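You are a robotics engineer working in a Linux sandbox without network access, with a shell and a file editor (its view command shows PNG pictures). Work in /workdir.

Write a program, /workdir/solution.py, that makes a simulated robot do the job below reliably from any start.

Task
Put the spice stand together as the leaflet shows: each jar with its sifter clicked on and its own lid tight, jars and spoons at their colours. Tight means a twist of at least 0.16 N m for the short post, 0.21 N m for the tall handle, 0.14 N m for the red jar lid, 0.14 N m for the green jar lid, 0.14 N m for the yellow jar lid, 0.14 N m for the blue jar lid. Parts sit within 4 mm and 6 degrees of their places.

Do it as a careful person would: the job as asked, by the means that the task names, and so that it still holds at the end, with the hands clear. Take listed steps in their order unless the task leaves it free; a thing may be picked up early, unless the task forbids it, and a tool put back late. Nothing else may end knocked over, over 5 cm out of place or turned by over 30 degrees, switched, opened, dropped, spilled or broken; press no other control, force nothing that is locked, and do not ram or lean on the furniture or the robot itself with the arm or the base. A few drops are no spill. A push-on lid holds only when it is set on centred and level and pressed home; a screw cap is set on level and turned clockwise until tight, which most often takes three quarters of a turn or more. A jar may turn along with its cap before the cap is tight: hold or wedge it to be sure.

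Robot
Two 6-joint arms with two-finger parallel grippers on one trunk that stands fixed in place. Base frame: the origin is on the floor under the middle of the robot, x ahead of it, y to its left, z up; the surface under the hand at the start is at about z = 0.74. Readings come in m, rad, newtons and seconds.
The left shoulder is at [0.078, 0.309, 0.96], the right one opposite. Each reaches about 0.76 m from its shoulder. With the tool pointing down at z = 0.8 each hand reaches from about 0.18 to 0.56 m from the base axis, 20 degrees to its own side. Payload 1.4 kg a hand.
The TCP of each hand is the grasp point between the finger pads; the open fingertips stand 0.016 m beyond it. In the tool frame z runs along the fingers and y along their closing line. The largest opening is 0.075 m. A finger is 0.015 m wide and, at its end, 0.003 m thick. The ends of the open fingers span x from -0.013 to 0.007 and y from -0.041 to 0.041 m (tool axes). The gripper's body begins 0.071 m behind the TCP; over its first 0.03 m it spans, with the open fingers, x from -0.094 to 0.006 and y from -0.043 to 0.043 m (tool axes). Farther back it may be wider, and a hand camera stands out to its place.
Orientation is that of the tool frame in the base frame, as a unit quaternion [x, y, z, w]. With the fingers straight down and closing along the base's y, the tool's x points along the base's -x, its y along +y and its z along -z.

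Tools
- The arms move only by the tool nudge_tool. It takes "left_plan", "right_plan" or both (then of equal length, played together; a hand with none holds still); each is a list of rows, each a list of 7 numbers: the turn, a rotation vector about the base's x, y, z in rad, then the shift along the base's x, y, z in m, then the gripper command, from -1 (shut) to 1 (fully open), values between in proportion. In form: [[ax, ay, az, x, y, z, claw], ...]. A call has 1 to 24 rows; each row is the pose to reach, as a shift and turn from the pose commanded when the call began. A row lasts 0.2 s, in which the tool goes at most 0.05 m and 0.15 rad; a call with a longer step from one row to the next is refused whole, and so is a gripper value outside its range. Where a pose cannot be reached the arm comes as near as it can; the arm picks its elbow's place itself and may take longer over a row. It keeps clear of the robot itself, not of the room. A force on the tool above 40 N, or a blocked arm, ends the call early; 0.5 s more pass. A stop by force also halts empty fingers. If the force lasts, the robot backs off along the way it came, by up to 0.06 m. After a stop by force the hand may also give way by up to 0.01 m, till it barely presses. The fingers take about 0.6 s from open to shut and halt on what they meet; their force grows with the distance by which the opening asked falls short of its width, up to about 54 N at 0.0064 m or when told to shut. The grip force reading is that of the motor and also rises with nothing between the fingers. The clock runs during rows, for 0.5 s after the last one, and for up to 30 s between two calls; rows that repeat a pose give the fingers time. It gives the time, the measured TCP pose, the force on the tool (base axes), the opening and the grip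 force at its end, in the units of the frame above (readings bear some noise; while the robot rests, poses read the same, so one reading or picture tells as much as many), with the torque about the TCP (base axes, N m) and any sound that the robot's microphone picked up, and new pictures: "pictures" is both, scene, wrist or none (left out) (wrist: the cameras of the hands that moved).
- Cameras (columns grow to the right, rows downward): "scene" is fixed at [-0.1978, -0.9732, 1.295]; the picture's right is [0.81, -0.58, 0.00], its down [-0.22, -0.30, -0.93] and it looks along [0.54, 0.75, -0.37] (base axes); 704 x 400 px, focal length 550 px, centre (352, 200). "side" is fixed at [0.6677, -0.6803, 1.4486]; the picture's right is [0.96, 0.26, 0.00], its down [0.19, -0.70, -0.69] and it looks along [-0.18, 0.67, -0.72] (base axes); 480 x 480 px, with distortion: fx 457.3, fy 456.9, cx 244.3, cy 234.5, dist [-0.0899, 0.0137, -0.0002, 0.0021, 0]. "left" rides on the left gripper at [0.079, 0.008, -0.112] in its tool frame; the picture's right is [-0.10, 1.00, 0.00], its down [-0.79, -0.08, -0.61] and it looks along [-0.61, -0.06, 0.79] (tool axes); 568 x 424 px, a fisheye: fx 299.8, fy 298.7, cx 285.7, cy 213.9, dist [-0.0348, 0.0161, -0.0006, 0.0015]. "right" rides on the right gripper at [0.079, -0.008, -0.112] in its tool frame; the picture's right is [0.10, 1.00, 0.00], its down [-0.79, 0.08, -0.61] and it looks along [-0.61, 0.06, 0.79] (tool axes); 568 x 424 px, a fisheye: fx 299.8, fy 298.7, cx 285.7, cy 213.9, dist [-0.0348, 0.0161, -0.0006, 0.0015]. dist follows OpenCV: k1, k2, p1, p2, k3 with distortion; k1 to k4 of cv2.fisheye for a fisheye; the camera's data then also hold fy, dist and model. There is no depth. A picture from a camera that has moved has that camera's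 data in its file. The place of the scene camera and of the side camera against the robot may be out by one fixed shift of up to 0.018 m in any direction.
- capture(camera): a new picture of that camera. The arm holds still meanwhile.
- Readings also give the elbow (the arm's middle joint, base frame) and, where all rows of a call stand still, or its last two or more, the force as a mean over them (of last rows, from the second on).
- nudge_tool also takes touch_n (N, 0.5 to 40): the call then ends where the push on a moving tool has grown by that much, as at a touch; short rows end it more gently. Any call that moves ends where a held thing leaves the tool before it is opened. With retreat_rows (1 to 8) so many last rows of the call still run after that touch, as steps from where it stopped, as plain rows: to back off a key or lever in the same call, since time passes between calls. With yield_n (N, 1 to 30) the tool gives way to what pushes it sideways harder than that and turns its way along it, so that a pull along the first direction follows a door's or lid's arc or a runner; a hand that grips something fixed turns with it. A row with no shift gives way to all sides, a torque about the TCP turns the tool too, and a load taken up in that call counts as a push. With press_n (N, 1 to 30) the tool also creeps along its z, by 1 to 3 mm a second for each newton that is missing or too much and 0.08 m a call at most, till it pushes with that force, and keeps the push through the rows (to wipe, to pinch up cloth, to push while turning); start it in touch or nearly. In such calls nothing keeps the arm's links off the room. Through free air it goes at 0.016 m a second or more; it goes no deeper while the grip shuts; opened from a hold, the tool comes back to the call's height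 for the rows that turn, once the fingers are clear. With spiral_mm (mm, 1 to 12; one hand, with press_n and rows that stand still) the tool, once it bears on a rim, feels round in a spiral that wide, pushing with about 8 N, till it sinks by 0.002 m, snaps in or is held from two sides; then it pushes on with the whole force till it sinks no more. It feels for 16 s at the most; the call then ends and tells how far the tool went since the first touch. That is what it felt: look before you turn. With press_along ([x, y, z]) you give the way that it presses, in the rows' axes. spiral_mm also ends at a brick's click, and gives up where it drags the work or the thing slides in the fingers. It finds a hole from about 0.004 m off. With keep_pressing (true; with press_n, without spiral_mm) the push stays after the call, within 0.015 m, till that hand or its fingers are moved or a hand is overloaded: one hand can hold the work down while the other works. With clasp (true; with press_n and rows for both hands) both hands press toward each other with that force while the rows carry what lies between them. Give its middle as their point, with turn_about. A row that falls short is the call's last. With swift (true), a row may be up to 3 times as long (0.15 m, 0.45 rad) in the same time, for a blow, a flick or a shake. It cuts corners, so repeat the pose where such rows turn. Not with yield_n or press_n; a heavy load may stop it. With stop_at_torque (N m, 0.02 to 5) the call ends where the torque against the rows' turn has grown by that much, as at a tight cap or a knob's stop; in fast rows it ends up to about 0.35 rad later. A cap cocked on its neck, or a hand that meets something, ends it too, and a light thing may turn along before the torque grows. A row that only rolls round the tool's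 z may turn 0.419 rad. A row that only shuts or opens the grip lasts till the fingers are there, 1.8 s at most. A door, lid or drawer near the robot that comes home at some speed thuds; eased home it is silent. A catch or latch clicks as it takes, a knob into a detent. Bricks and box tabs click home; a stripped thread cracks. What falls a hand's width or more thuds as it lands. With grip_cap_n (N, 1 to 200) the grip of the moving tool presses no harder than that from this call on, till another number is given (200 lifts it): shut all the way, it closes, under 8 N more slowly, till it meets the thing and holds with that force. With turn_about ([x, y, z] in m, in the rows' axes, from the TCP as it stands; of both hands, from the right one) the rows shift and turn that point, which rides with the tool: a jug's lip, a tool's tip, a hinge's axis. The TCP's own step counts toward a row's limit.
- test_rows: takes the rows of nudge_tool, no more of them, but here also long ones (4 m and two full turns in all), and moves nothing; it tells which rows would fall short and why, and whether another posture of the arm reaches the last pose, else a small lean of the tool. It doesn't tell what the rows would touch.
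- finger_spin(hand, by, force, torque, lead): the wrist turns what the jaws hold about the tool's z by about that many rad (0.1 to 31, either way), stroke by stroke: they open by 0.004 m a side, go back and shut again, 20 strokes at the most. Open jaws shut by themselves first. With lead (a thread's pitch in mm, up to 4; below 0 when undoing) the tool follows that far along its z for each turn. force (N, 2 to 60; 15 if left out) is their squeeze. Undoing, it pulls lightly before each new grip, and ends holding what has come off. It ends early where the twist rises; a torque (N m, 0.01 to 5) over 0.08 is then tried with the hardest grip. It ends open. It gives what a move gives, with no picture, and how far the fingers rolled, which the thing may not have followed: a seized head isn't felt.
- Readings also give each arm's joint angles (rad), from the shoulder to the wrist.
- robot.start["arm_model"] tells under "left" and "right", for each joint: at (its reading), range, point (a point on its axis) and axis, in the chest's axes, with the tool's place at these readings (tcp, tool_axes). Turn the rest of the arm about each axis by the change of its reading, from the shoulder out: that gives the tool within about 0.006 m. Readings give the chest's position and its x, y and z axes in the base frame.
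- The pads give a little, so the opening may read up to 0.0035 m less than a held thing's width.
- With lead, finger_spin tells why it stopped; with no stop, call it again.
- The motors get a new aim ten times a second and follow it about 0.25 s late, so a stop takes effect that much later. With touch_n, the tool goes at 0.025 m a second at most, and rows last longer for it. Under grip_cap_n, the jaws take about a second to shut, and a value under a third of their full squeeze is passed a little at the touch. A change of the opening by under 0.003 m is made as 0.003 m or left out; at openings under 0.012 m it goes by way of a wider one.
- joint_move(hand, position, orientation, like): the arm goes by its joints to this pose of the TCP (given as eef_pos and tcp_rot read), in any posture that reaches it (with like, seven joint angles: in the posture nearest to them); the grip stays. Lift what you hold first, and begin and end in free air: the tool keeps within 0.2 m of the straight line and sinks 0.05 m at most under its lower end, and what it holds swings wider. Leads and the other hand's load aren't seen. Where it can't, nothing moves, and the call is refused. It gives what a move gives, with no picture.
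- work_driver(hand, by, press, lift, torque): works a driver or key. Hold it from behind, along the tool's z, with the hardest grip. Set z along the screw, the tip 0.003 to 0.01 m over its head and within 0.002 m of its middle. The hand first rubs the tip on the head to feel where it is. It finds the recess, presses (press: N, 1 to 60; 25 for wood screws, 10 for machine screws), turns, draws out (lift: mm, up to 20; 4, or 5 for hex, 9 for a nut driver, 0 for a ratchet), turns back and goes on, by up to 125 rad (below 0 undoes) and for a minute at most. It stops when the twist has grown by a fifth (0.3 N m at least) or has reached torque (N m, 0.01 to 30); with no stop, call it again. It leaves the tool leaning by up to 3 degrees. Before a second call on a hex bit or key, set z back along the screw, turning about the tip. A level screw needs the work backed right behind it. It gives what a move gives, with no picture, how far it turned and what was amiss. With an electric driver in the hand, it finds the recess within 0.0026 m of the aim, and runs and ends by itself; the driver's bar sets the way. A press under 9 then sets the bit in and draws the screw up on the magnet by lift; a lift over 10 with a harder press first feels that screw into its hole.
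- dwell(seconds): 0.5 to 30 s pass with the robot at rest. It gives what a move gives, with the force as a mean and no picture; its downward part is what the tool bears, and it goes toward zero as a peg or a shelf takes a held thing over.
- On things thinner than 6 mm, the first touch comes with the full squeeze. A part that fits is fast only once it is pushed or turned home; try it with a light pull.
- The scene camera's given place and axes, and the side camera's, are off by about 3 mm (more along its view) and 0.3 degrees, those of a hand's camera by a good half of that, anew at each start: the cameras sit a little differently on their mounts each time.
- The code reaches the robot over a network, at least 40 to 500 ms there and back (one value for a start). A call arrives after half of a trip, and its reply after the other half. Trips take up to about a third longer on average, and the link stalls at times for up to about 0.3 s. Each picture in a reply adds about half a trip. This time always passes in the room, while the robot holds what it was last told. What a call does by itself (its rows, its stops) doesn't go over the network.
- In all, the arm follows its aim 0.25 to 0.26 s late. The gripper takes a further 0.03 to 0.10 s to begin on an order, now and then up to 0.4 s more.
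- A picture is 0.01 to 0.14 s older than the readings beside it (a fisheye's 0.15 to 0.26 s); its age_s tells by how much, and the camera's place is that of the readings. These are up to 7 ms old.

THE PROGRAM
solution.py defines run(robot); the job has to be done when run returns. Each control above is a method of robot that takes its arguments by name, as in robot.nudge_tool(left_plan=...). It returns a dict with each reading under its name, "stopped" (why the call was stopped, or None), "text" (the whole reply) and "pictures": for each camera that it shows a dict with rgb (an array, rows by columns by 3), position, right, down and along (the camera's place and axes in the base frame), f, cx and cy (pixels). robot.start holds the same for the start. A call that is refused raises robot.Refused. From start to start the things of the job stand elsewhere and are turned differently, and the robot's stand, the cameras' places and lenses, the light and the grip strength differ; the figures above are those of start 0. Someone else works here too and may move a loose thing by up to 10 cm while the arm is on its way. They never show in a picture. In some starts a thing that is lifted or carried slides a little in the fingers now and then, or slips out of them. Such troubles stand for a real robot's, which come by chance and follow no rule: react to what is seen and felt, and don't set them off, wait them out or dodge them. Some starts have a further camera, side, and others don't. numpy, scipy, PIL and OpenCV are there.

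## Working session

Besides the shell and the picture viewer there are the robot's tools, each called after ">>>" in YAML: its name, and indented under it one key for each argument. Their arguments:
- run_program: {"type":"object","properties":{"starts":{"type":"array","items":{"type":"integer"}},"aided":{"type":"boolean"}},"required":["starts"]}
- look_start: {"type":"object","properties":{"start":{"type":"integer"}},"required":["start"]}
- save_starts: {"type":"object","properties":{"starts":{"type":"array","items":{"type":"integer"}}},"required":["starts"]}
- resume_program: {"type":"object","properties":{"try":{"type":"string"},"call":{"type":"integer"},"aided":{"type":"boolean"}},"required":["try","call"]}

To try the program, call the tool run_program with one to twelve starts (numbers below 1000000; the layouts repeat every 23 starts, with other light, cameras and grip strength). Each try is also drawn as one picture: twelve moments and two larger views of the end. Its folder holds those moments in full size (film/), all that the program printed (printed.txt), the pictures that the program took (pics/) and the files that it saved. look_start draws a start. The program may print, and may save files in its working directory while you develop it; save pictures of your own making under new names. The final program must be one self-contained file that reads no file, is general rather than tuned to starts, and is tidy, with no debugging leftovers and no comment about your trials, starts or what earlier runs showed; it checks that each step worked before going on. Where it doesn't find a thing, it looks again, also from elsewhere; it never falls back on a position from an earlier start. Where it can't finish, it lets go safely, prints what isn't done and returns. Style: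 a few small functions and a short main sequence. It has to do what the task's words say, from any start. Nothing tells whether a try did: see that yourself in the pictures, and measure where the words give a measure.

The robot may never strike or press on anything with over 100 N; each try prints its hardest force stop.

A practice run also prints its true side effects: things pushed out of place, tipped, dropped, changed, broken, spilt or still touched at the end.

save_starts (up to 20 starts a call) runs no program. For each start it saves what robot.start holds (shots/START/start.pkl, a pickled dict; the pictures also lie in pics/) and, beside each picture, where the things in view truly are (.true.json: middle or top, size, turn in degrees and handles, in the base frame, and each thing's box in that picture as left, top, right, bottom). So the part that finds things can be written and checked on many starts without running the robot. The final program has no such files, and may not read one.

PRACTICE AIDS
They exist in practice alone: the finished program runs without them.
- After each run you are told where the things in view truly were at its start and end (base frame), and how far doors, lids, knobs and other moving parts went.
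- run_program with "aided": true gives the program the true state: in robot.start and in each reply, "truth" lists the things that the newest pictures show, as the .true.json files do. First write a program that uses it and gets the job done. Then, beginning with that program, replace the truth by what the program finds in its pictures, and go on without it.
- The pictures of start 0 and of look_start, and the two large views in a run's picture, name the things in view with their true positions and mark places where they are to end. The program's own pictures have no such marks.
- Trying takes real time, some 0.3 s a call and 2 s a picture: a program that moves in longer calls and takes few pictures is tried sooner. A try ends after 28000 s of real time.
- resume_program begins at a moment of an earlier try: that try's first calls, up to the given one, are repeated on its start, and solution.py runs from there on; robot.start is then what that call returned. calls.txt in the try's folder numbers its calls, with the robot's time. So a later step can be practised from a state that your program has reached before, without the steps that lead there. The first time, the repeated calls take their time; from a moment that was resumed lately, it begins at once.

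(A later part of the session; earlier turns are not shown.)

```bash
cd /workdir && cat src/e_arm.py
```

```text
# ---------------------------------------------------------------- moving an arm

STIFFNESS = np.array([80, 80, 80, 10, 10, 10.0])    # N m per rad between a joint and its aim
DRAG = np.array([4, 14, 10, 9, 8, 6]) / 1000        # rad by which a moving joint trails its aim
FLEX = 0.11 * MM                                    # by which the readings give way to each newton
OPEN = 75 * MM


class Trouble(Exception):
    """A step did not go as planned."""


def stride(A, B):
    """The way from one pose to another, in the longest rows that the robot takes."""
    return np.maximum(norm(B[..., :3, 3] - A[..., :3, 3]) / 0.045, norm(rotvec(inv(A) @ B)) / 0.135)


def between(A, B, count):
    """Poses on the straight line from A to B."""
    share = np.arange(1, count + 1)[:, None] / count
    return frame(A[:3, :3] @ turn(share * rotvec(inv(A) @ B)), A[:3, 3] + share * (B - A)[:3, 3])


class Arm:
    """One arm. Its readings q differ from the true joint angles by the calibration in error."""
    parent = None

    def __init__(self, robot, hand):
        self.robot, self.hand, self.side = robot, hand, 1 if hand == "left" else -1
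        self.error, self.lean, self.seen_at = np.zeros(30), np.zeros(6), np.full(6, 9.0)
        self.q, self.bias, self.opening, self.load = None, np.zeros(6), OPEN, None
        self.width, self.origin, self.snaps = 0, None, 0
        self.read(robot.start)
        self.aim = self.q

    def read(self, reply):
        q = np.delete(reply[self.hand + "_joint angles"], 2)
        point = fk(self.side, q)[:3, 3]
        J = jacobian(self.side, q, point)
        q = q + J.T @ np.linalg.solve(J @ J.T + 0.15 ** 2 * np.eye(3), reply[self.hand + "_eef_pos"] - point)
        if self.q is not None:
            self.lean = np.clip(self.lean + (q - self.q) / 0.004, -1, 1)
        self.q, self.gap, self.reply = q, reply[self.hand + "_finger_gap"], reply
        self.snaps += any(line.startswith("heard") and "snap" in line for line in reply["text"].splitlines())

    def fade(self, q):
        return np.exp(-norm(q - self.seen_at) / 0.4)

    def slack(self, q, lean):
        lever = jacobian(self.side, q, apply(fk(self.side, q), np.array([-0.04, 0, -0.1])))[2]
        return np.hstack([np.eye(6), np.diag(lever), np.diag(lean), np.eye(6) * self.fade(q)])

    def true(self, q):
        return q + self.slack(q, self.lean) @ self.error[:24]

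    @property
    def pose(self):
        return fk(self.side, self.true(self.q))

    def reading(self, pose):
        """The joint readings at which the tool truly has this pose."""
        q = ik(self.side, pose)[0]
        return 2 * q - self.true(q)

    def reset(self):
        """Makes the joints aim at where they are."""
        pose = fk(self.side, self.q)
        try:
            self.read(self.robot.joint_move(hand=self.hand, position=pose[:3, 3].tolist(),
                                            orientation=Rotation.from_matrix(pose[:3, :3]).as_quat().tolist(),
                                            like=np.insert(self.q, 2, 0).tolist()))
            self.aim = ik(self.side, pose)[0]
        except self.robot.Refused:
            self.aim = self.q

    def send(self, aims, openings=None, pictures="none", **options):
        """Plays the joints' aims as rows. Gives the reason for a stop, if there was one."""
        rows, last = [], self.aim
        for q, opening in zip(np.clip(aims, *LIMITS.T), openings or [self.opening] * len(aims)):
            count = int(1.1 * stride(fk(self.side, last), fk(self.side, q)) + 1)
            rows += [[*step, 2 * opening / OPEN - 1] for step in np.linspace(last, q, count + 1)[1:]]
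            last, self.opening = q, opening
        for batch in np.array_split(rows, (len(rows) + 23) // 24):
            start, poses = fk(self.side, self.aim), fk(self.side, batch[:, :6])
            plan = np.c_[rotvec(poses[:, :3, :3] @ start[:3, :3].T), (poses - start)[:, :3, 3], batch[:, 6]]
            self.read(self.robot.nudge_tool(**{self.hand + "_plan": plan.tolist()}, pictures=pictures, **options))
            if reason := self.reply["stopped"] or "out of reach" * ("out of reach" in self.reply["text"]):
                self.reset()
                return reason
            self.aim = batch[-1, :6]
        return None

    def aims(self, path, pace):
        """Aims that lead the joints along a path, ahead of them by their friction."""
        aims, last = [], self.q
        for q in path:
            lead = DRAG * np.clip((q - last) / 0.001, -1, 1)
            count = int(stride(fk(self.side, last), fk(self.side, q)) / pace + 1)
            aims += list(np.linspace(last, q, count + 1)[1:] + lead + self.bias)
            last = q
        return aims

    def drive(self, path, pace=0.9):
        """Goes through free air along joint readings, and learns by how much it falls short."""
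        aims = self.aims(path, pace)
        if self.send(aims + aims[-1:]):
            raise Trouble(f"the {self.hand} arm was stopped")
        self.bias = np.clip(self.bias + 0.4 * (path[-1] - self.q), -0.04, 0.04)

    def line(self, pose, step=0.4):
        start = self.pose
        return [self.reading(T) for T in between(start, pose, int(stride(start, pose) / step + 1))]

    def glide(self, pose, pace=0.5):
        self.drive(self.line(pose), pace)

    def settle(self, pose, point=np.zeros(3), within=0.8 * MM):
        """Glides to a pose, and tries again till a point of the tool frame stands where it should."""
        for _ in range(6):
            self.glide(pose, 0.3)
            if (miss := norm((apply(self.pose, point) - apply(pose, point)) * [1, 1, 0.4])) < within:
                break
        if miss > 5 * MM:
            raise Trouble(f"the {self.hand} hand does not get where it should")

    def push(self, poses, forces, point=np.zeros(3), pace=0.25, **options):
        """Goes through poses in touch with something, bearing on it with forces at a point of the tool frame."""
        forces = np.broadcast_to(forces, (len(poses), 3))
        aims = self.aims([self.reading(T) for T in shift(FLEX * forces) @ poses], 99)
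        aims = [q + jacobian(self.side, q, apply(pose, point)).T @ force / STIFFNESS
                for q, pose, force in zip(aims, poses, forces)]
        count = int(stride(fk(self.side, self.aim), fk(self.side, aims[0])) / pace + 1)
        return self.send([*np.linspace(self.aim, aims[0], count + 1)[1:], *aims[1:], aims[-1]], **options)

    def moment(self, axis):
        """The torque that the hand meets about an upright axis through this point."""
        force, moment = (np.array(self.reply[f"{self.hand}_{key}"]) for key in ("force", "moment"))
        return (moment + np.cross(self.pose[:3, 3] - axis, force))[2]

    def relax(self):
        """Stops bearing on anything."""
        self.send([self.q + self.bias] * 2)

    def jaws(self, opening, force=None):
        self.opening = opening
        self.send([self.aim] * 3, **({"grip_cap_n": force} if force else {}))

    def picture(self):
        self.send([self.aim], pictures="wrist")
        return View(self, self.reply["pictures"][self.hand])
```

```bash
cd /workdir && cat src/f_plan.py
```

```text
# ---------------------------------------------------------------- planning

SHELF_FRONT, SHELF_TOP = 0.16, 0.86      # the robot's own stand
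SKY = TABLE + JAR_TOP + 0.015            # over this height nothing that lies loose can be met
AROUND = (0, 15, 30, 42, 53, 65, 77, 90, 105, 120, 135)
GRIPS = {   # places along the axis as (height, radius, cost), the tool's tilts, depths of the pads, grip force
    "base": ([(23, 3.9, 0)], (0, 15, 30, 42), (12,), 50),
    "post": ([(12, 13.5, 0.3), (21, 13.5, 0), (30, 13.5, 0), (51, 3.9, 1.5)], AROUND, (15, 9, 3), 40),
    "handle": ([(7, 11, 1.5), (36, 7.4, 0.2), (46, 7.4, 0), (56, 7.3, 0), (84, 15, 0)], AROUND, (13, 8, 3), 40),
    "plate": ([(16, 9.7, 0)], (0, 12, 24, 36, 46), (11,), 45),
    "jar": ([(64, 23, 0), (86, 18, 0.6)], (0, 12, 24, 35, 45, 55), (11, 6), 30),
    "sifter": ([(5, 18.5, 0)], (0, 10, 20, 30, 40), (13.5, 12), 25),
    "lid": ([(12, 22.9, 0)], (0, 10, 20, 30, 40, 48), (14, 11, 8), 35),
    "spoon": ([(58, 5.25, 0)], (48, 55, 62, 69, 76, 90), (13, 11), 30),
    "press": ([(8.7, 0, 0)], (0, 10, 20, 30, 40), (16, 17, 18, 19), 40)}
SPINS = about(Z, circle(24))
PLAY = 5 * MM        # the least room beside each open finger
Grips = namedtuple("Grips", "tools widths costs points")
Move = namedtuple("Move", "arm part grip tool goal")
Stroke = namedtuple("Stroke", "arm tool width span cost")
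Fit = namedtuple("Fit", "mouth rest slack push")    # heights over its seat where a part enters and where it is let go
FITS = {"post": Fit(12 * MM, 5 * MM, 2 * MM, 2), "plate": Fit(20 * MM, 0, 3 * MM, 0.5),
        "handle": Fit(12 * MM, 5 * MM, 2 * MM, 2), "jar": Fit(48 * MM, 0, 3 * MM, 1.5),
        "sifter": Fit(6 * MM, 1.5 * MM, 2 * MM, 1.5), "lid": Fit(18.7 * MM, 5.5 * MM, 4 * MM, 1.5),
        "spoon": Fit(62 * MM, 15 * MM, 10 * MM, 0.3)}
PRESSES = {"post": 3, "handle": 3, "sifter": 33, "lid": 28}     # newtons downward while a part is worked


@cache
def grips(kind, colour, use=None):
    """The ways to hold a part: tool poses in its frame, by grip and by spin about the gripped axis."""
    part, (places, tilts, depths, _) = Part(kind, colour), GRIPS[use or kind]
    part.parent = namedtuple("Origin", "pose")(np.eye(4))
    rows = []
    for centre in SOCKETS.values() if kind == "plate" else [np.zeros(3)]:
        for height, radius, cost in places:
            for tilt in sorted({*tilts, *(-t for t in tilts)}):
                for depth in depths:
                    point = centre + height * MM * Z
                    tools = shift(point) @ SPINS @ tool_pose(np.zeros(3), 0, tilt * DEG) @ shift(-depth * MM * Z)
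                    balls = hand_balls(0, 2 * radius * MM)
                    gap = (part.distance(apply(tools, balls[:, :3])) - balls[:, 3]).min(1)
                    costs = np.where(gap > -0.4 * MM, cost + 0.004 * depth ** 2, np.inf)
                    if np.isfinite(costs).any():
                        rows.append((tools, 2 * radius * MM, costs, point))
    return Grips(*map(np.array, zip(*rows)))


def patch(parts):
    """The borders of the piece of table on which these parts lie."""
    points = np.vstack([apply(part.pose, part.shape.skin) for part in parts])[:, :2].astype(np.float32)
    return ConvexHull(cv2.approxPolyDP(cv2.convexHull(points), 0.004, True)[:, 0]).equations


def remoteness(points):
    """How far points lie from the nearer shoulder, seen from above."""
    return np.min([norm((points - shoulder(side))[..., :2]) for side in (1, -1)], 0)


def outside(borders, points):
    return points[..., :2] @ borders[:, :2].T + borders[:, 2]


def own_gap(side, centres, radii):
    """How far balls keep from the robot's shelf, the arm's mount and the other arm where it is parked."""
    shelf = np.maximum(centres[..., 0] - SHELF_FRONT, centres[..., 2] - SHELF_TOP)
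    mount = np.maximum(norm((centres - shoulder(side))[..., :2]) - 0.06, centres[..., 2] - 1.0)
    other = norm(centres - [0.22, -0.34 * side, 1.08]) - 0.135
    return (np.min([shelf, mount, other], 0) - radii).min(-1) - 0.005


def aim_gap(arm, q, opening, press=0):
    """The same for the pose that has to be commanded to get these joint angles and this push downward."""
    q = q - arm.error[:6]
    if press:
        q = q - press * jacobian(arm.side, q, fk(arm.side, q)[..., :3, 3])[..., 2, :] / STIFFNESS
    return np.minimum(own_gap(arm.side, *arm_balls(arm.side, q, opening)) - 0.004 - 0.0003 * press, margin(q) + 0.02)


class Planner:
    """Finds holds, free spots and ways that keep the arms clear of everything. Only the patch of table
    within the hull is known to be free."""

    def __init__(self, scene):
        self.scene, self.hull, self.taboo = scene, np.array([[0, 0, -1.0]]), []
        self.random, self.whim = np.random.default_rng(0), 0

    def fixed_gap(self, arm, centres, radii):
        """How far balls keep from the table, from what may stand around the patch, and from the robot."""
        height, beyond = centres[..., 2] - self.scene.table.pose[2, 3], outside(self.hull, centres) - 0.025
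        slope = (height[..., None] - 1.7 * beyond) / 2
        around = np.where(self.hull[:, 0] > 0.35, slope, np.maximum(slope, height[..., None] - 0.045)).min(-1)
        room = np.minimum(np.where(beyond.max(-1) > 0, around, 1), height) - radii
        return np.minimum(room.min(-1), own_gap(arm.side, centres, radii))

    @staticmethod
    def part_gaps(parts, centres, radii):
        """How far balls keep from each of the parts, up to 25 mm."""
        gaps = np.full((*centres.shape[:-2], len(parts)), 0.025)
        low, high = centres.min(-2) - 0.07, centres.max(-2) + 0.07
        for k, part in enumerate(parts):
            close = ((low < part.middle + part.reach) & (high > part.middle - part.reach)).all(-1)
            points = centres[close]
            near = norm(points - part.middle) < part.reach + radii + 0.025
            gap = np.full(near.shape, np.inf)
            gap[near] = part.distance(points[near])
            gaps[close, k] = np.minimum((gap - radii).min(-1), 0.025)
        return gaps

    @staticmethod
    def balls(arm, q, opening):
        """Centres and radii of the arm and its load."""
        centres, radii = arm_balls(arm.side, q, opening)
        if not arm.load:
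            return centres, radii
        skin = apply(fk(arm.side, q) @ arm.load.local, arm.load.shape.skin)
        return np.concatenate([centres, skin], -2), np.r_[radii, np.zeros(skin.shape[-2])]

    def gap(self, arm, q, opening):
        """How far the arm and its load keep from everything."""
        centres, radii = self.balls(arm, q, opening)
        gaps = self.part_gaps([part for part in self.scene.known if part is not arm.load], centres, radii)
        return np.min([self.fixed_gap(arm, centres, radii), aim_gap(arm, q, opening), gaps.min(-1, initial=1)], 0)

    def depth(self, arm, q):
        """How far the arm or its load reaches down under the SKY."""
        centres, radii = self.balls(arm, q, OPEN)
        return np.maximum(SKY - (centres[..., 2] - radii).min(-1), 0)

    def shortfall(self, arm, tools, widths):
        """How far back from these tool poses the hand has to stay for its open fingers to clear the table."""
        tips = hand_balls(arm.side, widths + 2 * PLAY)[..., np.r_[0:3, len(FINGER):len(FINGER) + 3], :]
        low = (apply(tools, tips[..., :3])[..., 2] - tips[..., 3]).min(-1) - self.scene.table.pose[2, 3]
        return np.maximum(1 * MM - low, 0) / np.maximum(-tools[..., 2, 2], 0.2)

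    def rate(self, arm, part, tools, widths, rise, clearing=5, press=0, leeway=0):
        """The cost of having the hand on a part at these tool poses; each loose part in the way adds to it."""
        ways = np.stack([tools, tools @ shift(-0.025 * Z), tools @ shift(-0.06 * Z), shift(rise * Z) @ tools], 1)
        q, spare = ik(arm.side, ways)
        others = [other for other in self.scene.known if other is not part]
        costs = np.full(len(tools), np.inf)
        ok = np.flatnonzero(spare.min(1) > 0.07 - 13 * leeway)
        ok = ok[self.fixed_gap(arm, *arm_balls(arm.side, q[ok, 0], widths[ok])) > -0.3 * MM - leeway]
        for way, force in ((0, 0), (2, 0), (0, press))[:3 if press else 2]:
            ok = ok[aim_gap(arm, q[ok, way], widths[ok], force) > -leeway]
        centres, radii = arm_balls(arm.side, q[ok], widths[ok, None] + 2 * PLAY)
        body = slice(2 * len(FINGER), None)
        fixed = self.fixed_gap(arm, centres[..., body, :], radii[body]).min(1)
        gaps = self.part_gaps(others, centres, radii).min(1)
        blocked = (gaps < 0.5 * MM - leeway) & [other.loose for other in others]
        least = np.minimum(fixed, np.where(blocked, 1, gaps).min(1))
        costs[ok] = (np.where(least > 0.5 * MM - leeway, 0, np.inf) + np.maximum(1 - least / 0.008, 0) ** 2
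                     + np.where(blocked, clearing, 0).sum(1) + 6 * np.maximum(0.3 - spare[ok].min(1), 0)
                     + 0.8 * (1 + tools[ok, 2, 2]) + 3 * tools[ok, 2, 1] ** 2
                     + (self.shortfall(arm, tools[ok], widths[ok]) / (3 * MM)) ** 2)
        return costs

    def holds(self, part, pose, rise=0.03, clearing=5, use=None, press=0):
        """The cost of each arm, grip and spin on a part at this pose."""
        ways = grips(part.kind, part.colour, use)
        own = ways.costs
        if part.spins(pose) and part.parent is not part.holder:
            own = np.broadcast_to(own.min(1, keepdims=True), own.shape)
        costs = np.full((2, *own.shape), np.inf)
        grip, spin = np.nonzero(np.isfinite(own))
        for k, arm in enumerate(self.scene.arms):
            tools = pose @ ways.tools[grip, spin]
            costs[k, grip, spin] = self.rate(arm, part, tools, ways.widths[grip], rise, clearing, press)
        others = [other for other in self.scene.known if other is not part]
        skin = apply(pose, part.shape.skin)
        crowding = 1 - self.part_gaps(others, skin[None], np.zeros(len(skin))).min() / 0.025
        return costs + own / 2 + crowding + self.whim * self.random.random((2, len(own), 1))

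    def stroke(self, part, use=None, spans=range(2, 16)):
        """The hold that best works a seated part, and the clockwise angle by which it can turn it at a time."""
        ways = grips(part.kind, part.colour, use)
        costs = self.holds(part, part.pose, 0.005, np.inf, use, PRESSES[part.kind]) + 8 * (1 + ways.tools[..., 2, 2])
        costs[:, ways.widths < ways.widths.max()] = np.inf
        worst = np.maximum.accumulate([np.roll(costs, step, 2) for step in range(16)])
        total = np.array([worst[span] + 20 / max(span, 1) for span in spans])
        span, arm, grip, spin = np.unravel_index(total.argmin(), total.shape)
        return Stroke(self.scene.arms[arm], ways.tools[grip, spin], ways.widths[grip], spans[span] * 15 * DEG, total.min())

    def facings(self):
        """The turns of the plate on its post that best let the hands work at all lids and sockets."""
        model = Planner(Scene(self.scene.arms))
        scene, model.hull, costs = model.scene, self.hull, {}
        scene.put(scene.base, self.scene.post.pose @ inv(scene.post.seat), self.scene.table, np.zeros(6))
        for yaw in circle(24)[:6]:
            scene.plate.seat = shift(POST_TOP * Z) @ about(Z, yaw)
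            for part in sum(scene.steps[:-1], []):
                scene.put(part, part.place, part.holder, np.zeros(6))
            works = [model.stroke(lid).cost for lid in scene.lids]
            works += [2 * model.holds(s, s.place @ shift(FITS["spoon"].rest * Z), 0.06, np.inf).min() for s in scene.spoons]
            costs[yaw] = np.minimum(works, 50).sum()
        return [yaw + circle(4) for yaw in sorted(costs, key=costs.get)]

    def spots(self, part, avoid, count=5):
        """Poses in which a part could wait on the table."""
        points = GRID[::3, ::3].reshape(-1, 3) + self.scene.table.pose[2, 3] * Z
        size = part.reach if part.long else part.radius
        points = points[outside(self.hull, points).max(-1) < -0.7 * size]
        room = np.full(len(points), 0.06 + size)
        for other in self.scene.known:
            if other is not part:
                room = np.minimum(room, other.distance(points + np.clip(other.middle[2] - points[0, 2], 0, 1) * Z))
        for centre, radius in [*avoid, *self.taboo]:
            room = np.minimum(room, norm((points - centre)[:, :2]) - radius)
        merit = np.where(room > size + 0.006, room - 0.4 * np.maximum(np.abs(remoteness(points) - 0.4) - 0.06, 0), -1)
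        poses = []
        while merit.max() > -1 and count:
            point, count = points[merit.argmax()], count - 1
            merit[norm(points - point) < 0.06] = -1
            if part.kind != "spoon":
                poses.append(self.scene.table.spot(point) @ part.rest(False))
            if part.long:
                poses += [self.scene.table.spot(point, yaw) @ part.rest(True) for yaw in circle(6) + 0.2 * count]
        return poses

    def route(self, part, goals, rise, avoid):
        """The cheapest chain of picks and set-downs that brings a part to one of the goals."""
        def node(pose, rise=0.03):
            costs = self.holds(part, pose, rise)
            best = np.broadcast_to(costs.min(2, keepdims=True), costs.shape)
            return pose, costs, best if part.spins(pose) else costs

        def cost(chain):
            return sum(3 + (a[1] + b[2]).min() for a, b in zip(chain, chain[1:]))

        def cheapest(chains):
            return min(chains, key=cost)

        first, ends = node(part.pose), [node(goal, rise) for goal in goals]
        chain = cheapest([[first, end] for end in ends])
        if cost(chain) > 6.5 + first[1].min() + min(end[1].min() for end in ends):
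            stops = [node(pose) for pose in self.spots(part, avoid)]
            tails = [cheapest([[stop, end] for end in ends]) for stop in stops]
            tails += [cheapest([[stop, *tail] for tail in tails]) for stop in stops]
            chain = cheapest([chain] + [[first, *tail] for tail in tails])
        if not np.isfinite(cost(chain)):
            return []
        moves, ways = [], grips(part.kind, part.colour)
        for a, b in zip(chain, chain[1:]):
            arm, grip, spin = np.unravel_index((a[1] + b[2]).argmin(), a[1].shape)
            last = b[1][arm, grip].argmin() if b[1] is not b[2] else spin
            moves.append((Move(self.scene.arms[arm], part, grip, ways.tools[grip, spin], b[0]),
                          np.stack([a[0] @ ways.tools[grip, spin], b[0] @ ways.tools[grip, last]])))
        return moves

    def clearing(self, blocker, avoid, depth):
        """The next move that takes a part out of the way."""
        spots = self.spots(blocker, avoid, 3 if blocker.lying else 6)
        return self.next_move(blocker, spots, 0.03, avoid, depth + 1) if spots and depth < 2 else None

    def unblock(self, moves, rise, avoid, depth):
        """The first of these moves, or, where a part is in their way, the move that clears it."""
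        base, blockers = self.scene.base, []
        avoid = [*avoid, (base.middle, base.radius + 0.022)]
        for move, tools in moves:
            arm, part = move.arm, move.part
            others = [other for other in self.scene.known if other is not part and other.loose]
            width = 0 if move.grip is None else grips(part.kind, part.colour).widths[move.grip] + 2 * PLAY
            q = ik(arm.side, np.vstack([tools, shift(rise * Z) @ tools, *(tools @ shift(-s * Z) for s in (0.025, 0.06))]))[0]
            gaps = self.part_gaps(others, *arm_balls(arm.side, q, width)).min(0)
            blockers += [other for other, gap in zip(others, gaps) if gap < 0.5 * MM]
            centres, radii = arm_balls(arm.side, q, OPEN)
            avoid += [(c, r) for row in centres for c, r in zip(row, radii) if c[2] - r < SKY]
            avoid.append((apply(move.goal, part.height / 2 * Z), part.reach))
        return self.clearing(blockers[0], avoid, depth) if blockers else moves[0][0]

    def next_move(self, part, goals, rise, avoid=(), depth=0):
        """The first move on a part's way to one of the goals: its own, or that of a part in the way."""
        base = self.scene.base
        if moves := self.route(part, goals, rise, [*avoid, (base.middle, base.radius + 0.022)]):
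            return self.unblock(moves, rise, avoid, depth)
        return self.pull(part) if remoteness(part.middle) > 0.62 and part.kind != "jar" else None

    def berth(self):
        """The next move that brings the base within easy reach: its own, or that of a part in its way."""
        base, others = self.scene.base, [part for part in self.scene.known if part is not self.scene.base]
        points = GRID[::3, ::3].reshape(-1, 3)
        points = points[(remoteness(points) < 0.44) & (points[:, 0] > 0.375) & (outside(self.hull, points).max(-1) < -0.06)]
        steps = (points - base.middle) * [1, 1, 0]
        lanes = base.middle + np.linspace(0, 1, 6)[:, None] * steps[:, None]
        gaps = np.array([norm((lanes[:, :, None] - apply(part.pose, part.shape.skin))[..., :2]).min(-1) for part in others])
        blocked = gaps.min(-1) < np.minimum(gaps[..., 0] - 0.004, base.radius + 0.022)
        costs = 25 * norm(steps) + [{"plate": 99, "jar": 1.5}.get(part.kind, 1) for part in others] @ blocked
        best = (costs + self.whim * self.random.random(len(costs))).argmin()
        avoid = [(point, base.radius + 0.025) for point in lanes[best]]
        if blocked[:, best].any():
            moves = (self.clearing(others[k], avoid, 0) for k in np.flatnonzero(blocked[:, best]))
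            return next(filter(None, moves), None)
        goal, ways = shift(steps[best]) @ base.pose, grips("base", None)
        costs = self.holds(base, base.pose, 0.005) + self.holds(base, goal, 0.005)
        k, grip, spin = np.unravel_index(costs.argmin(), costs.shape)
        move = Move(self.scene.arms[k], base, grip, ways.tools[grip, spin], goal)
        return self.unblock([(move, np.stack([base.pose, goal]) @ move.tool)], 0.005, avoid, 0)

    def pull(self, part):
        """A move that draws a far part nearer, with the shut fingertips bearing on its top."""
        yaw, pitch, roll = (a.ravel() * DEG for a in np.meshgrid(
            [-15, 0, 15], [35, 45, 55, 62, 67, 72], [-105, -90, -60, 0, 60, 90, 105]))
        spots = apply(part.pose, np.outer([0.15, 0.35, 0.55] if part.lying else [0.5], part.height * Z))
        spots[:, 2] = apply(part.pose, part.shape.skin)[:, 2].max()
        best, least = None, np.inf
        for arm in self.scene.arms:
            back = unit((shoulder(arm.side) - part.middle) * [1, 1, 0])
            spot = spots[(spots @ back).argmax()] + 0.003 * back + 0.003 * Z
            tools = tool_pose(spot, np.arctan2(-back[1], -back[0]) + yaw, pitch, roll) @ shift(-14.5 * MM * Z)
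            ways = np.stack([tools, shift(0.015 * Z) @ tools, shift(0.05 * back) @ tools], 1)
            q, spare = ik(arm.side, ways)
            centres, radii = arm_balls(arm.side, q, 0)
            others = [other for other in self.scene.known if other is not part]
            blocked = self.part_gaps(others, centres, radii).min(1) < 0.003
            costs = (blocked @ [99 if other.seated or other.kind == "base" else 5 for other in others]
                     + 10 * np.maximum(0.2 - spare.min(1), 0) + pitch + np.abs(yaw) + self.whim * self.random.random(len(yaw)))
            costs[(spare.min(1) < 0.02) | (self.fixed_gap(arm, centres, radii).min(1) < 0.002)] = np.inf
            if costs.min() < min(least, 99):
                k, least = costs.argmin(), costs.min()
                best = Move(arm, part, None, inv(part.pose) @ tools[k], shift(0.05 * back) @ part.pose), ways[k]
        return best and self.unblock([best], 0.015, [], 0)

    def vantages(self, part, count, arms=None):
        """Arms and tool poses that show a part closely, each from another side."""
        yaw, pitch, roll, back = (a.ravel() for a in np.meshgrid(
            [-0.6, 0, 0.6], [0, 0.35, 0.7, 1.0], [-1.6, -0.8, 0, 0.8, 1.6], [0.09, 0.12, 0.15, 0.19, 0.23]))
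        options = []
        for arm in arms or self.scene.arms:
            heading = np.arctan2(*(part.middle - shoulder(arm.side))[1::-1])
            tools = tool_pose(part.middle, heading + yaw, pitch, roll) @ shift(np.outer(-back, Z))
            q, spare = ik(arm.side, tools)
            q = q[spare > 0.12]
            for tool in fk(arm.side, q[(self.gap(arm, q, OPEN) > 0.02) & (self.depth(arm, q) == 0)]):
                eye = apply(tool, np.array([0.079, 0, -0.112]))
                covered = hidden(apply(part.pose, part.shape.skin), eye, self.scene.rods(but=part)).mean()
                options.append([norm(eye - part.middle) / 0.08 + 6 * covered, unit(eye - part.middle), arm, tool])
        chosen = []
        while options and len(chosen) < count:
            _, sight, *place = min(options, key=lambda option: option[0])
            chosen.append(place)
            for option in options:
                option[0] += 4 * max(option[1] @ sight, 0) ** 2
        return chosen

    def descent(self, arm, tool):
        """Heights over a pose from which to look on the way down: first from the SKY, then from the pose."""
        rises = np.arange(0.02, self.depth(arm, ik(arm.side, tool)[0]) + 0.015, 0.01)
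        q, spare = ik(arm.side, shift(np.outer(rises, Z)) @ tool)
        clear = self.gap(arm, q, arm.gap if arm.load else arm.opening) > 0.008
        return [*rises[(spare > 0.07) & clear][-1:], 0]

    def way(self, arm, end):
        """Joint readings that lead over or round everything to those at the end, and keep a jar upright."""
        offset, jar = arm.true(end) - end, arm.load and arm.load.kind == "jar"
        A, B = fk(arm.side, arm.q), fk(arm.side, end)
        across = stride(shift((B - A)[2, 3] * Z) @ A, B) > 1
        ups, downs = (np.array([0, 0.03, 0.06, 0.1, 0.15]) + across * self.depth(arm, q + offset) for q in (arm.q, end))

        def solve(poses):
            low, high = LIMITS.T + [[0.06], [-0.06]]
            return np.clip(ik(arm.side, poses)[0], low + [0, 0, 0.3, 0, 0, 0], high)

        def axes(path):
            return (fk(arm.side, path + offset) @ arm.load.local)[:, :3, 2]

        def leg(a, b):
            rows = int(stride(fk(arm.side, a), fk(arm.side, b)) / (0.55 if arm.load else 0.72) + 1)
            path = np.linspace(a, b, 2 * rows + 1)
            if jar:
                tools = fk(arm.side, path[1:-1])
                path[1:-1] = solve(frame(turn(np.cross(axes(path[1:-1]), Z)) @ tools[:, :3, :3], tools[:, :3, 3]))
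            return path

        def slack(path):
            steps = stride(fk(arm.side, path[:-1]), fk(arm.side, path[1:]))
            if jar and (axes(path)[:, 2].min() < np.cos(15 * DEG) or steps.max() > 1):
                return -1
            gaps = self.gap(arm, path + offset, arm.gap if arm.load else arm.opening)
            gone = 0.006 * np.r_[0, np.cumsum(steps)]
            return (gaps - np.minimum(0.018, np.minimum(gaps[0] + gone, gaps[-1] + gone[-1] - gone) - 0.002)).min()

        def detours():
            for via in ([], [solve(tool_pose([0.33, 0.2 * arm.side, 1.04], -0.35 * arm.side, 0.3))]):
                yield from ((up, via, down) for up, down in sorted(((a, b) for a in ups for b in downs), key=sum))
            for k in range(150):
                shares = np.sort(self.random.random(1 + k // 50))
                tools = fk(arm.side, arm.q + np.outer(shares, end - arm.q))
                asides = self.random.uniform([-0.12, -0.15, 0], [0.06, 0.15, 0.1], (len(tools), 3))
                tools = shift(asides + np.outer(self.depth(arm, solve(tools) + offset), Z)) @ tools
                if jar:
                    tools[:, :3, :3] = turn(np.cross(axes(solve(tools)), Z)) @ fk(arm.side, solve(tools))[:, :3, :3]
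                yield self.random.choice(ups[:3]), list(solve(tools)), self.random.choice(downs[:3])

        best, most = None, -0.008
        for up, via, down in detours():
            corners = [arm.q] + [solve(shift(up * Z) @ A)] * int(up > 0) + via
            corners += [solve(shift(down * Z) @ B)] * int(down > 0) + [end]
            legs = [leg(a, b) for a, b in zip(corners, corners[1:])]
            if (spare := slack(np.vstack(legs))) > most:
                best, most = np.vstack([path[::2] for path in legs])[1:], spare
            if most >= 0:
                break
        if best is None:
            raise Trouble(f"no free way for the {arm.hand} arm")
        return best
```

```bash
cd /workdir && cat src/g_hands.py
```

```text
# ---------------------------------------------------------------- looking and handling

PARK = (0.24, 0.34, 1.0, 0, 0, 0)       # x, y to the arm's own side, z, heading from outward, pitch, roll
LOOKOUTS = [(0.28, 0.20, 1.00, 0, 0, 0), (0.38, 0.29, 1.02, 0, 0.35, 0.5), (0.48, 0.22, 1.00, 0, 0.55, -0.4),
            (0.48, 0.08, 0.99, 0, 0.5, 0.3), (0.37, 0.03, 0.98, -0.5, 0.35, -0.3), (0.27, 0.06, 0.99, 0, 0.05, 0.9),
            (0.38, 0.16, 0.97, 1.0, 0.35, 0), (0.38, 0.16, 0.97, -0.8, 0.3, -0.6)]


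def lookout(arm, x, y, z, yaw, pitch, roll):
    heading = np.arctan2(y - 0.3, x - 0.06) + yaw
    return tool_pose([x, arm.side * y, z], arm.side * heading, pitch, arm.side * roll)


class Cell:
    """The two arms, what they know of the table, and what they can do on it."""

    def __init__(self, robot):
        self.robot, self.arms = robot, [Arm(robot, hand) for hand in ("left", "right")]
        self.scene = Scene(self.arms)
        self.planner = Planner(self.scene)
        self.core, self.tours = self.planner.hull, 0
        self.suspects, self.fresh, self.stale, self.upset = set(), set(), False, False

    def tour(self):
        """Pictures of the table from both hands, each time from somewhat different places."""
        views = []
        for arm in self.arms:
            for place in [] if arm.load else LOOKOUTS:
                whim = self.planner.random.uniform(-1, 1, 6) * [0.03, 0.03, 0.01, 0.2, 0.05, 0.3] * (self.tours > 0)
                self.travel(arm, lookout(arm, *(place + whim)))
                views.append(arm.picture())
        self.tours += 1
        return views

    def survey(self):
        """Looks the table over, calibrates the arms and finds the parts."""
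        scene, planner = self.scene, self.planner
        for arm in self.arms:
            arm.reset()
        views = self.tour()
        scene.calibrate(views)
        for parts in (scene.all[:10], scene.all[10:18], scene.all[18:]):
            for part in parts:
                self.find(part, views)
            for view in views:
                scene.absorb(view)
            if not scene.known:
                raise Trouble("no part is in sight")
            planner.hull = patch(scene.known)
            self.core = patch([part for part in scene.known if part.round])
        if scene.plate.found:
            planner.taboo.append((scene.plate.middle, 0.12))

    def search(self):
        """Looks the table over again for parts that are missing or have moved."""
        views, shares = self.tour(), {}
        for view in views:
            for part, share in self.scene.absorb(view).items():
                shares[part] = max(share, shares.get(part, 0))
        self.stale = False
        for part in self.scene.known:
            part.lost = shares.get(part, 1) < 0.5 and not part.seated
        for part in self.scene.all:
            if part.lost:
                self.find(part, views)

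    def find(self, part, views):
        """Finds a part in the pictures."""
        if part.kind in ("post", "handle"):
            return self.find_wooden(part, views)
        evidence, pose = self.scene.find(part, views, outside(self.planner.hull, GRID).max(-1) < 0.13, part.long)
        self.scene.put(part, pose, self.scene.table, sigma(4, 3, 3, 3) if part.kind == "plate" else sigma(0.2, 4, 3, 0.2))
        part.lost = evidence < (0.5 if part.kind == "sifter" else 0.27)

    def find_wooden(self, part, views):
        """Wood is hard to tell from the table: looks closely at each likely place, and tries the part both ways round."""
        scene, area = self.scene, outside(self.core, GRID).max(-1) < 0.13
        attitudes = (True, False) if part.parent else (True,)
        for _ in range(4):
            _, pose = max((scene.find(part, views, area, lying) for lying in attitudes), key=lambda f: f[0])
            scene.put(part, pose, scene.table, sigma(0.2, 6, 8, 0.2))
            middle, close = shift(part.middle), []
            for arm, tool in self.planner.vantages(part, 3):
                self.travel(arm, tool)
                close.append(arm.picture())
            part.lost = True
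            for view in close:
                self.notice(view)
            rated = [(0, pose), (0, middle @ about(Z, np.pi) @ inv(middle) @ pose)]
            for doubt in (sigma(0, 6, 8, 0), sigma(0, 2, 2, 0)):
                rated = [scene.rate(part, pose, close, doubt) for _, pose in rated]
            scene.put(part, scene.settled(part, max(rated, key=lambda f: f[0])[1]), scene.table, sigma(0.2, 4, 3, 0.2))
            if sum(scene.absorb(view, part).get(part, 0.45) - 0.5 for view in close) > 0:
                return
            part.lost = True
            area &= norm((GRID - middle[:3, 3])[..., :2]) > 0.025

    def travel(self, arm, pose):
        """Takes a hand to a pose by a free way, with the other arm out of it."""
        for other in self.arms:
            parked = lookout(other, *PARK)
            if other.load:
                parked = frame(other.pose[:3, :3], parked[:3, 3] + 0.05 * X)
            if other is not arm and stride(other.pose, parked) > 1:
                other.drive(self.planner.way(other, other.reading(parked)))
        arm.drive(self.planner.way(arm, arm.reading(pose)))

    def notice(self, view, first=None):
        """Takes in a picture, and notes loose parts that seem gone."""
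        support = self.scene.absorb(view, first)
        gone = {part for part, share in support.items() if share < 0.25 and part.parent is self.scene.table
                and norm(part.middle - view.tool[:3, 3]) < (0.35 if part.kind == "jar" else 0.15)}
        self.stale |= not gone <= self.suspects
        self.suspects |= gone
        self.fresh |= support.keys()
        return support

    def look(self, arm, part):
        """Takes a picture. Gives the share of this part's edges that are where they should be."""
        if arm.load:
            self.scene.loosen(arm.load, np.r_[np.array([0.2, 1.5, 0.2]) * DEG, 1 * MM, 0.1 * MM, 1 * MM], arm.pose)
        return self.notice(arm.picture(), part).get(part, 0)

    def watch(self, arm, pose):
        """Looks for each loose jar that could have been moved to where the hand is going."""
        centres, radii = arm_balls(arm.side, ik(arm.side, pose)[0], OPEN)
        low = centres[centres[:, 2] - radii < SKY - 0.01]
        for jar in self.scene.jars if len(low) and getattr(arm.load, "kind", None) != "jar" else []:
            if jar.found and jar.loose and jar not in self.fresh and jar.distance(low).min() < 0.11:
                for _, tool in self.planner.vantages(jar, 1, [arm]):
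                    self.travel(arm, tool)
                    self.look(arm, jar)

    def descend(self, arm, part, pose):
        """Comes down to the pose that the function gives, once a look from above has shown that all is as it was."""
        seen, self.fresh = 0, set()
        for rise in self.planner.descent(arm, pose()):
            self.travel(arm, shift(rise * Z) @ pose())
            seen = self.check_load(arm) if arm.load else self.look(arm, part)
            if rise:
                self.watch(arm, pose() @ shift(0.03 * Z))
            if self.stale:
                raise Trouble("something has been moved")
        return seen

    def opening(self, arm, part, tool, width):
        """The widest useful opening that keeps the fingers off the neighbours."""
        others = [other for other in self.scene.known if other is not part]
        q = ik(arm.side, tool @ shift(np.outer([0, -0.02, -0.04], Z)))[0]
        for play in (0.012, 0.008):
            gaps = self.planner.part_gaps(others, *arm_balls(arm.side, q, min(width + 2 * play, OPEN)))
            if gaps.min() > 3 * MM:
                return min(width + 2 * play, OPEN)
        return width + 2 * PLAY

    def reach_for(self, arm, part, tool, width):
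        """Brings the open fingers round a part, looking at it on the way. Where the closing line slants,
        the lower finger stays near the part and over the table, and the hand moves in as the fingers close."""
        opening = self.opening(arm, part, part.pose @ tool, width)
        slant = (part.pose @ tool)[2, 1]
        aside = shift(np.clip(3 * slant, -1, 1) * ((opening - width) / 2 - PLAY) * Y)
        arm.opening = opening
        seen = self.descend(arm, part, lambda: part.pose @ tool @ aside @ shift(-0.06 * Z))
        arm.glide(part.pose @ tool @ aside @ shift(-0.02 * Z))
        if max(seen, self.look(arm, part)) < 0.36:
            part.lost = not part.seated
            raise Trouble(f"the {part.name} is not where it was")
        pose = part.pose @ tool
        short = pose @ shift(-self.planner.shortfall(arm, pose, width) * Z)
        if abs(slant) < 0.15:
            arm.settle(short, within=1.3 * MM)
            return
        arm.settle(short @ aside @ shift(-0.008 * Z), within=1.3 * MM)
        arm.glide(short @ aside, 0.1)
        self.look(arm, part)
        poses = [*between(short @ aside, short, 2), *between(short, pose, 3)]
        openings = [*np.linspace(opening, width + 2 * PLAY, 3)[1:], *np.linspace(width + 2 * PLAY, width + MM, 4)[1:]]
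        arm.send(arm.aims([arm.reading(T) for T in poses], 99), openings)

    def pick(self, move):
        """Takes a part and lifts it."""
        arm, part, scene = move.arm, move.part, self.scene
        ways = grips(part.kind, part.colour)
        width, point = ways.widths[move.grip], ways.points[move.grip]
        self.reach_for(arm, part, move.tool, width)
        arm.jaws(0, GRIPS[part.kind][3])
        if not -4.5 * MM < arm.gap - width < 3 * MM:
            self.stale = True
            raise Trouble(f"the fingers missed the {part.name}")
        arm.origin, local = part.pose, inv(arm.pose) @ part.pose
        axis, point = local[:3, 2], apply(local, point)
        square = frame(turn(np.cross(axis, unit(axis * [1, 0, 1]))))
        local = shift(point * [1, 0, 1]) @ square @ shift(-point) @ local
        scene.put(part, arm.pose @ local, arm, np.r_[np.array([1, 4, 1]) * DEG, 2 * MM, 0.3 * MM, 2 * MM],
                  arm.pose @ shift(point))
        if not part.round:
            scene.loosen(part, sigma(0, 5, 0, 0), part.pose @ shift(ways.points[move.grip]))
        arm.load, arm.width, part.seated = part, width, False
        arm.glide(shift(0.03 * Z) @ arm.pose, 0.3)
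        self.check_load(arm)

    def check_load(self, arm):
        """Measures how a part sits in the fingers, and notices if it has left them."""
        part = arm.load
        seen = self.look(arm, part)
        if arm.gap < arm.width - 5 * MM:
            arm.load, part.lost, self.stale = None, True, True
            raise Trouble(f"the {part.name} has left the fingers")
        return seen

    def let_go(self, arm, width):
        """Opens the fingers and draws them back."""
        arm.jaws(min(width + 2 * PLAY, OPEN))
        arm.load, arm.bias = None, arm.bias * 0
        arm.glide(arm.pose @ shift(-0.05 * Z), 0.3)

    def spins(self, arm, goal, rise):
        """The tool poses, in the goal's frame, in which the held part could be brought there, and their costs."""
        part = arm.load
        tools = (SPINS if part.spins(goal) else about(Z, np.arange(-1, 2) * 0.1 * (goal[2, 2] > 0.7))) @ inv(part.local)
        costs = self.planner.rate(arm, part, goal @ tools, np.full(len(tools), arm.width), rise, np.inf, 0, 3 * MM)
        return tools, np.minimum(costs, 99)

    def spin_for(self, arm, goal, rise):
        tools, costs = self.spins(arm, goal, rise)
        if costs.min() == 99:
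            raise Trouble(f"the {arm.load.name} cannot be put there as it is held")
        return tools[costs.argmin()]

    @staticmethod
    def fitted(arm, tool):
        """The tool pose nearest to this one that puts the held part exactly on the goal's axis."""
        D = tool @ arm.load.local
        return about(Z, np.arctan2(D[1, 0] - D[0, 1], D[0, 0] + D[1, 1])) @ inv(arm.load.local)

    def set_down(self, arm, goal):
        """Puts the held part on the table."""
        part, scene = arm.load, self.scene
        tool = self.spin_for(arm, goal, 0.03)
        self.descend(arm, part, lambda: shift(0.03 * Z) @ goal @ self.fitted(arm, tool))
        goal = shift((scene.table.spot(goal[:3, 3]) @ part.rest(goal[2, 2] < 0.7) - goal)[2, 3] * Z) @ goal
        arm.glide(shift(0.004 * Z) @ goal @ self.fitted(arm, tool), 0.3)
        arm.push([shift(-0.001 * Z) @ goal @ self.fitted(arm, tool)], -2.0 * Z)
        arm.relax()
        scene.put(part, scene.settled(part, part.pose), scene.table, sigma(0.2, 5, 3, 0.2))
        self.let_go(arm, arm.width)
        self.stale |= self.look(arm, part) < 0.36

    def draw(self, move, force):
        """Slides a part that the hand grips or bears on along the table, and notes where it should then be."""
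        arm, part, start = move.arm, move.part, move.arm.pose
        step = (move.goal - part.pose)[:3, 3] * [1, 1, 0]
        poses = between(start, shift(step) @ start, int(norm(step) / (4 * MM)) + 1)
        stopped = arm.push(poses, force[0] * unit(step) - force[1] * Z)
        arm.relax()
        gone = shift((arm.pose - start)[:3, 3] * [1, 1, 0])
        self.scene.put(part, gone @ part.pose, self.scene.table, sigma(0.1, 5, 4, 0.1))
        if stopped:
            raise Trouble(f"the {part.name} does not slide")

    def slide_base(self, move):
        """Slides the base by its stud."""
        arm, width = move.arm, grips("base", None).widths[move.grip]
        self.reach_for(arm, move.part, move.tool, width)
        arm.jaws(0, GRIPS["base"][3])
        if abs(arm.gap - width) > 4.5 * MM:
            raise Trouble("the fingers missed the stud of the base")
        self.draw(move, (5, -1))
        self.let_go(arm, width)
        self.stale |= self.look(arm, move.part) < 0.5

    def pull(self, move):
        """Draws a part that is too far off to be gripped nearer with the fingertips."""
        arm, part = move.arm, move.part
        arm.jaws(0, GRIPS["press"][3])
        step = move.goal @ inv(part.pose)
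        self.descend(arm, part, lambda: shift(0.015 * Z) @ step @ part.pose @ move.tool)
        arm.settle(shift(0.012 * Z) @ part.pose @ move.tool, within=2 * MM)
        self.look(arm, part)
        arm.push([shift(-0.004 * Z) @ part.pose @ move.tool], -3 * Z, 16 * MM * Z)
        self.draw(move, (1.5, 3))
        arm.glide(shift(0.03 * Z) @ arm.pose)
        arm.jaws(OPEN)
        self.stale |= self.look(arm, part) < 0.5

    def carry_out(self, move):
        """Brings a part to another place on the table."""
        if move.part is self.scene.base:
            self.slide_base(move)
        elif move.grip is None:
            self.pull(move)
        else:
            self.pick(move)
            self.set_down(move.arm, move.goal)
```

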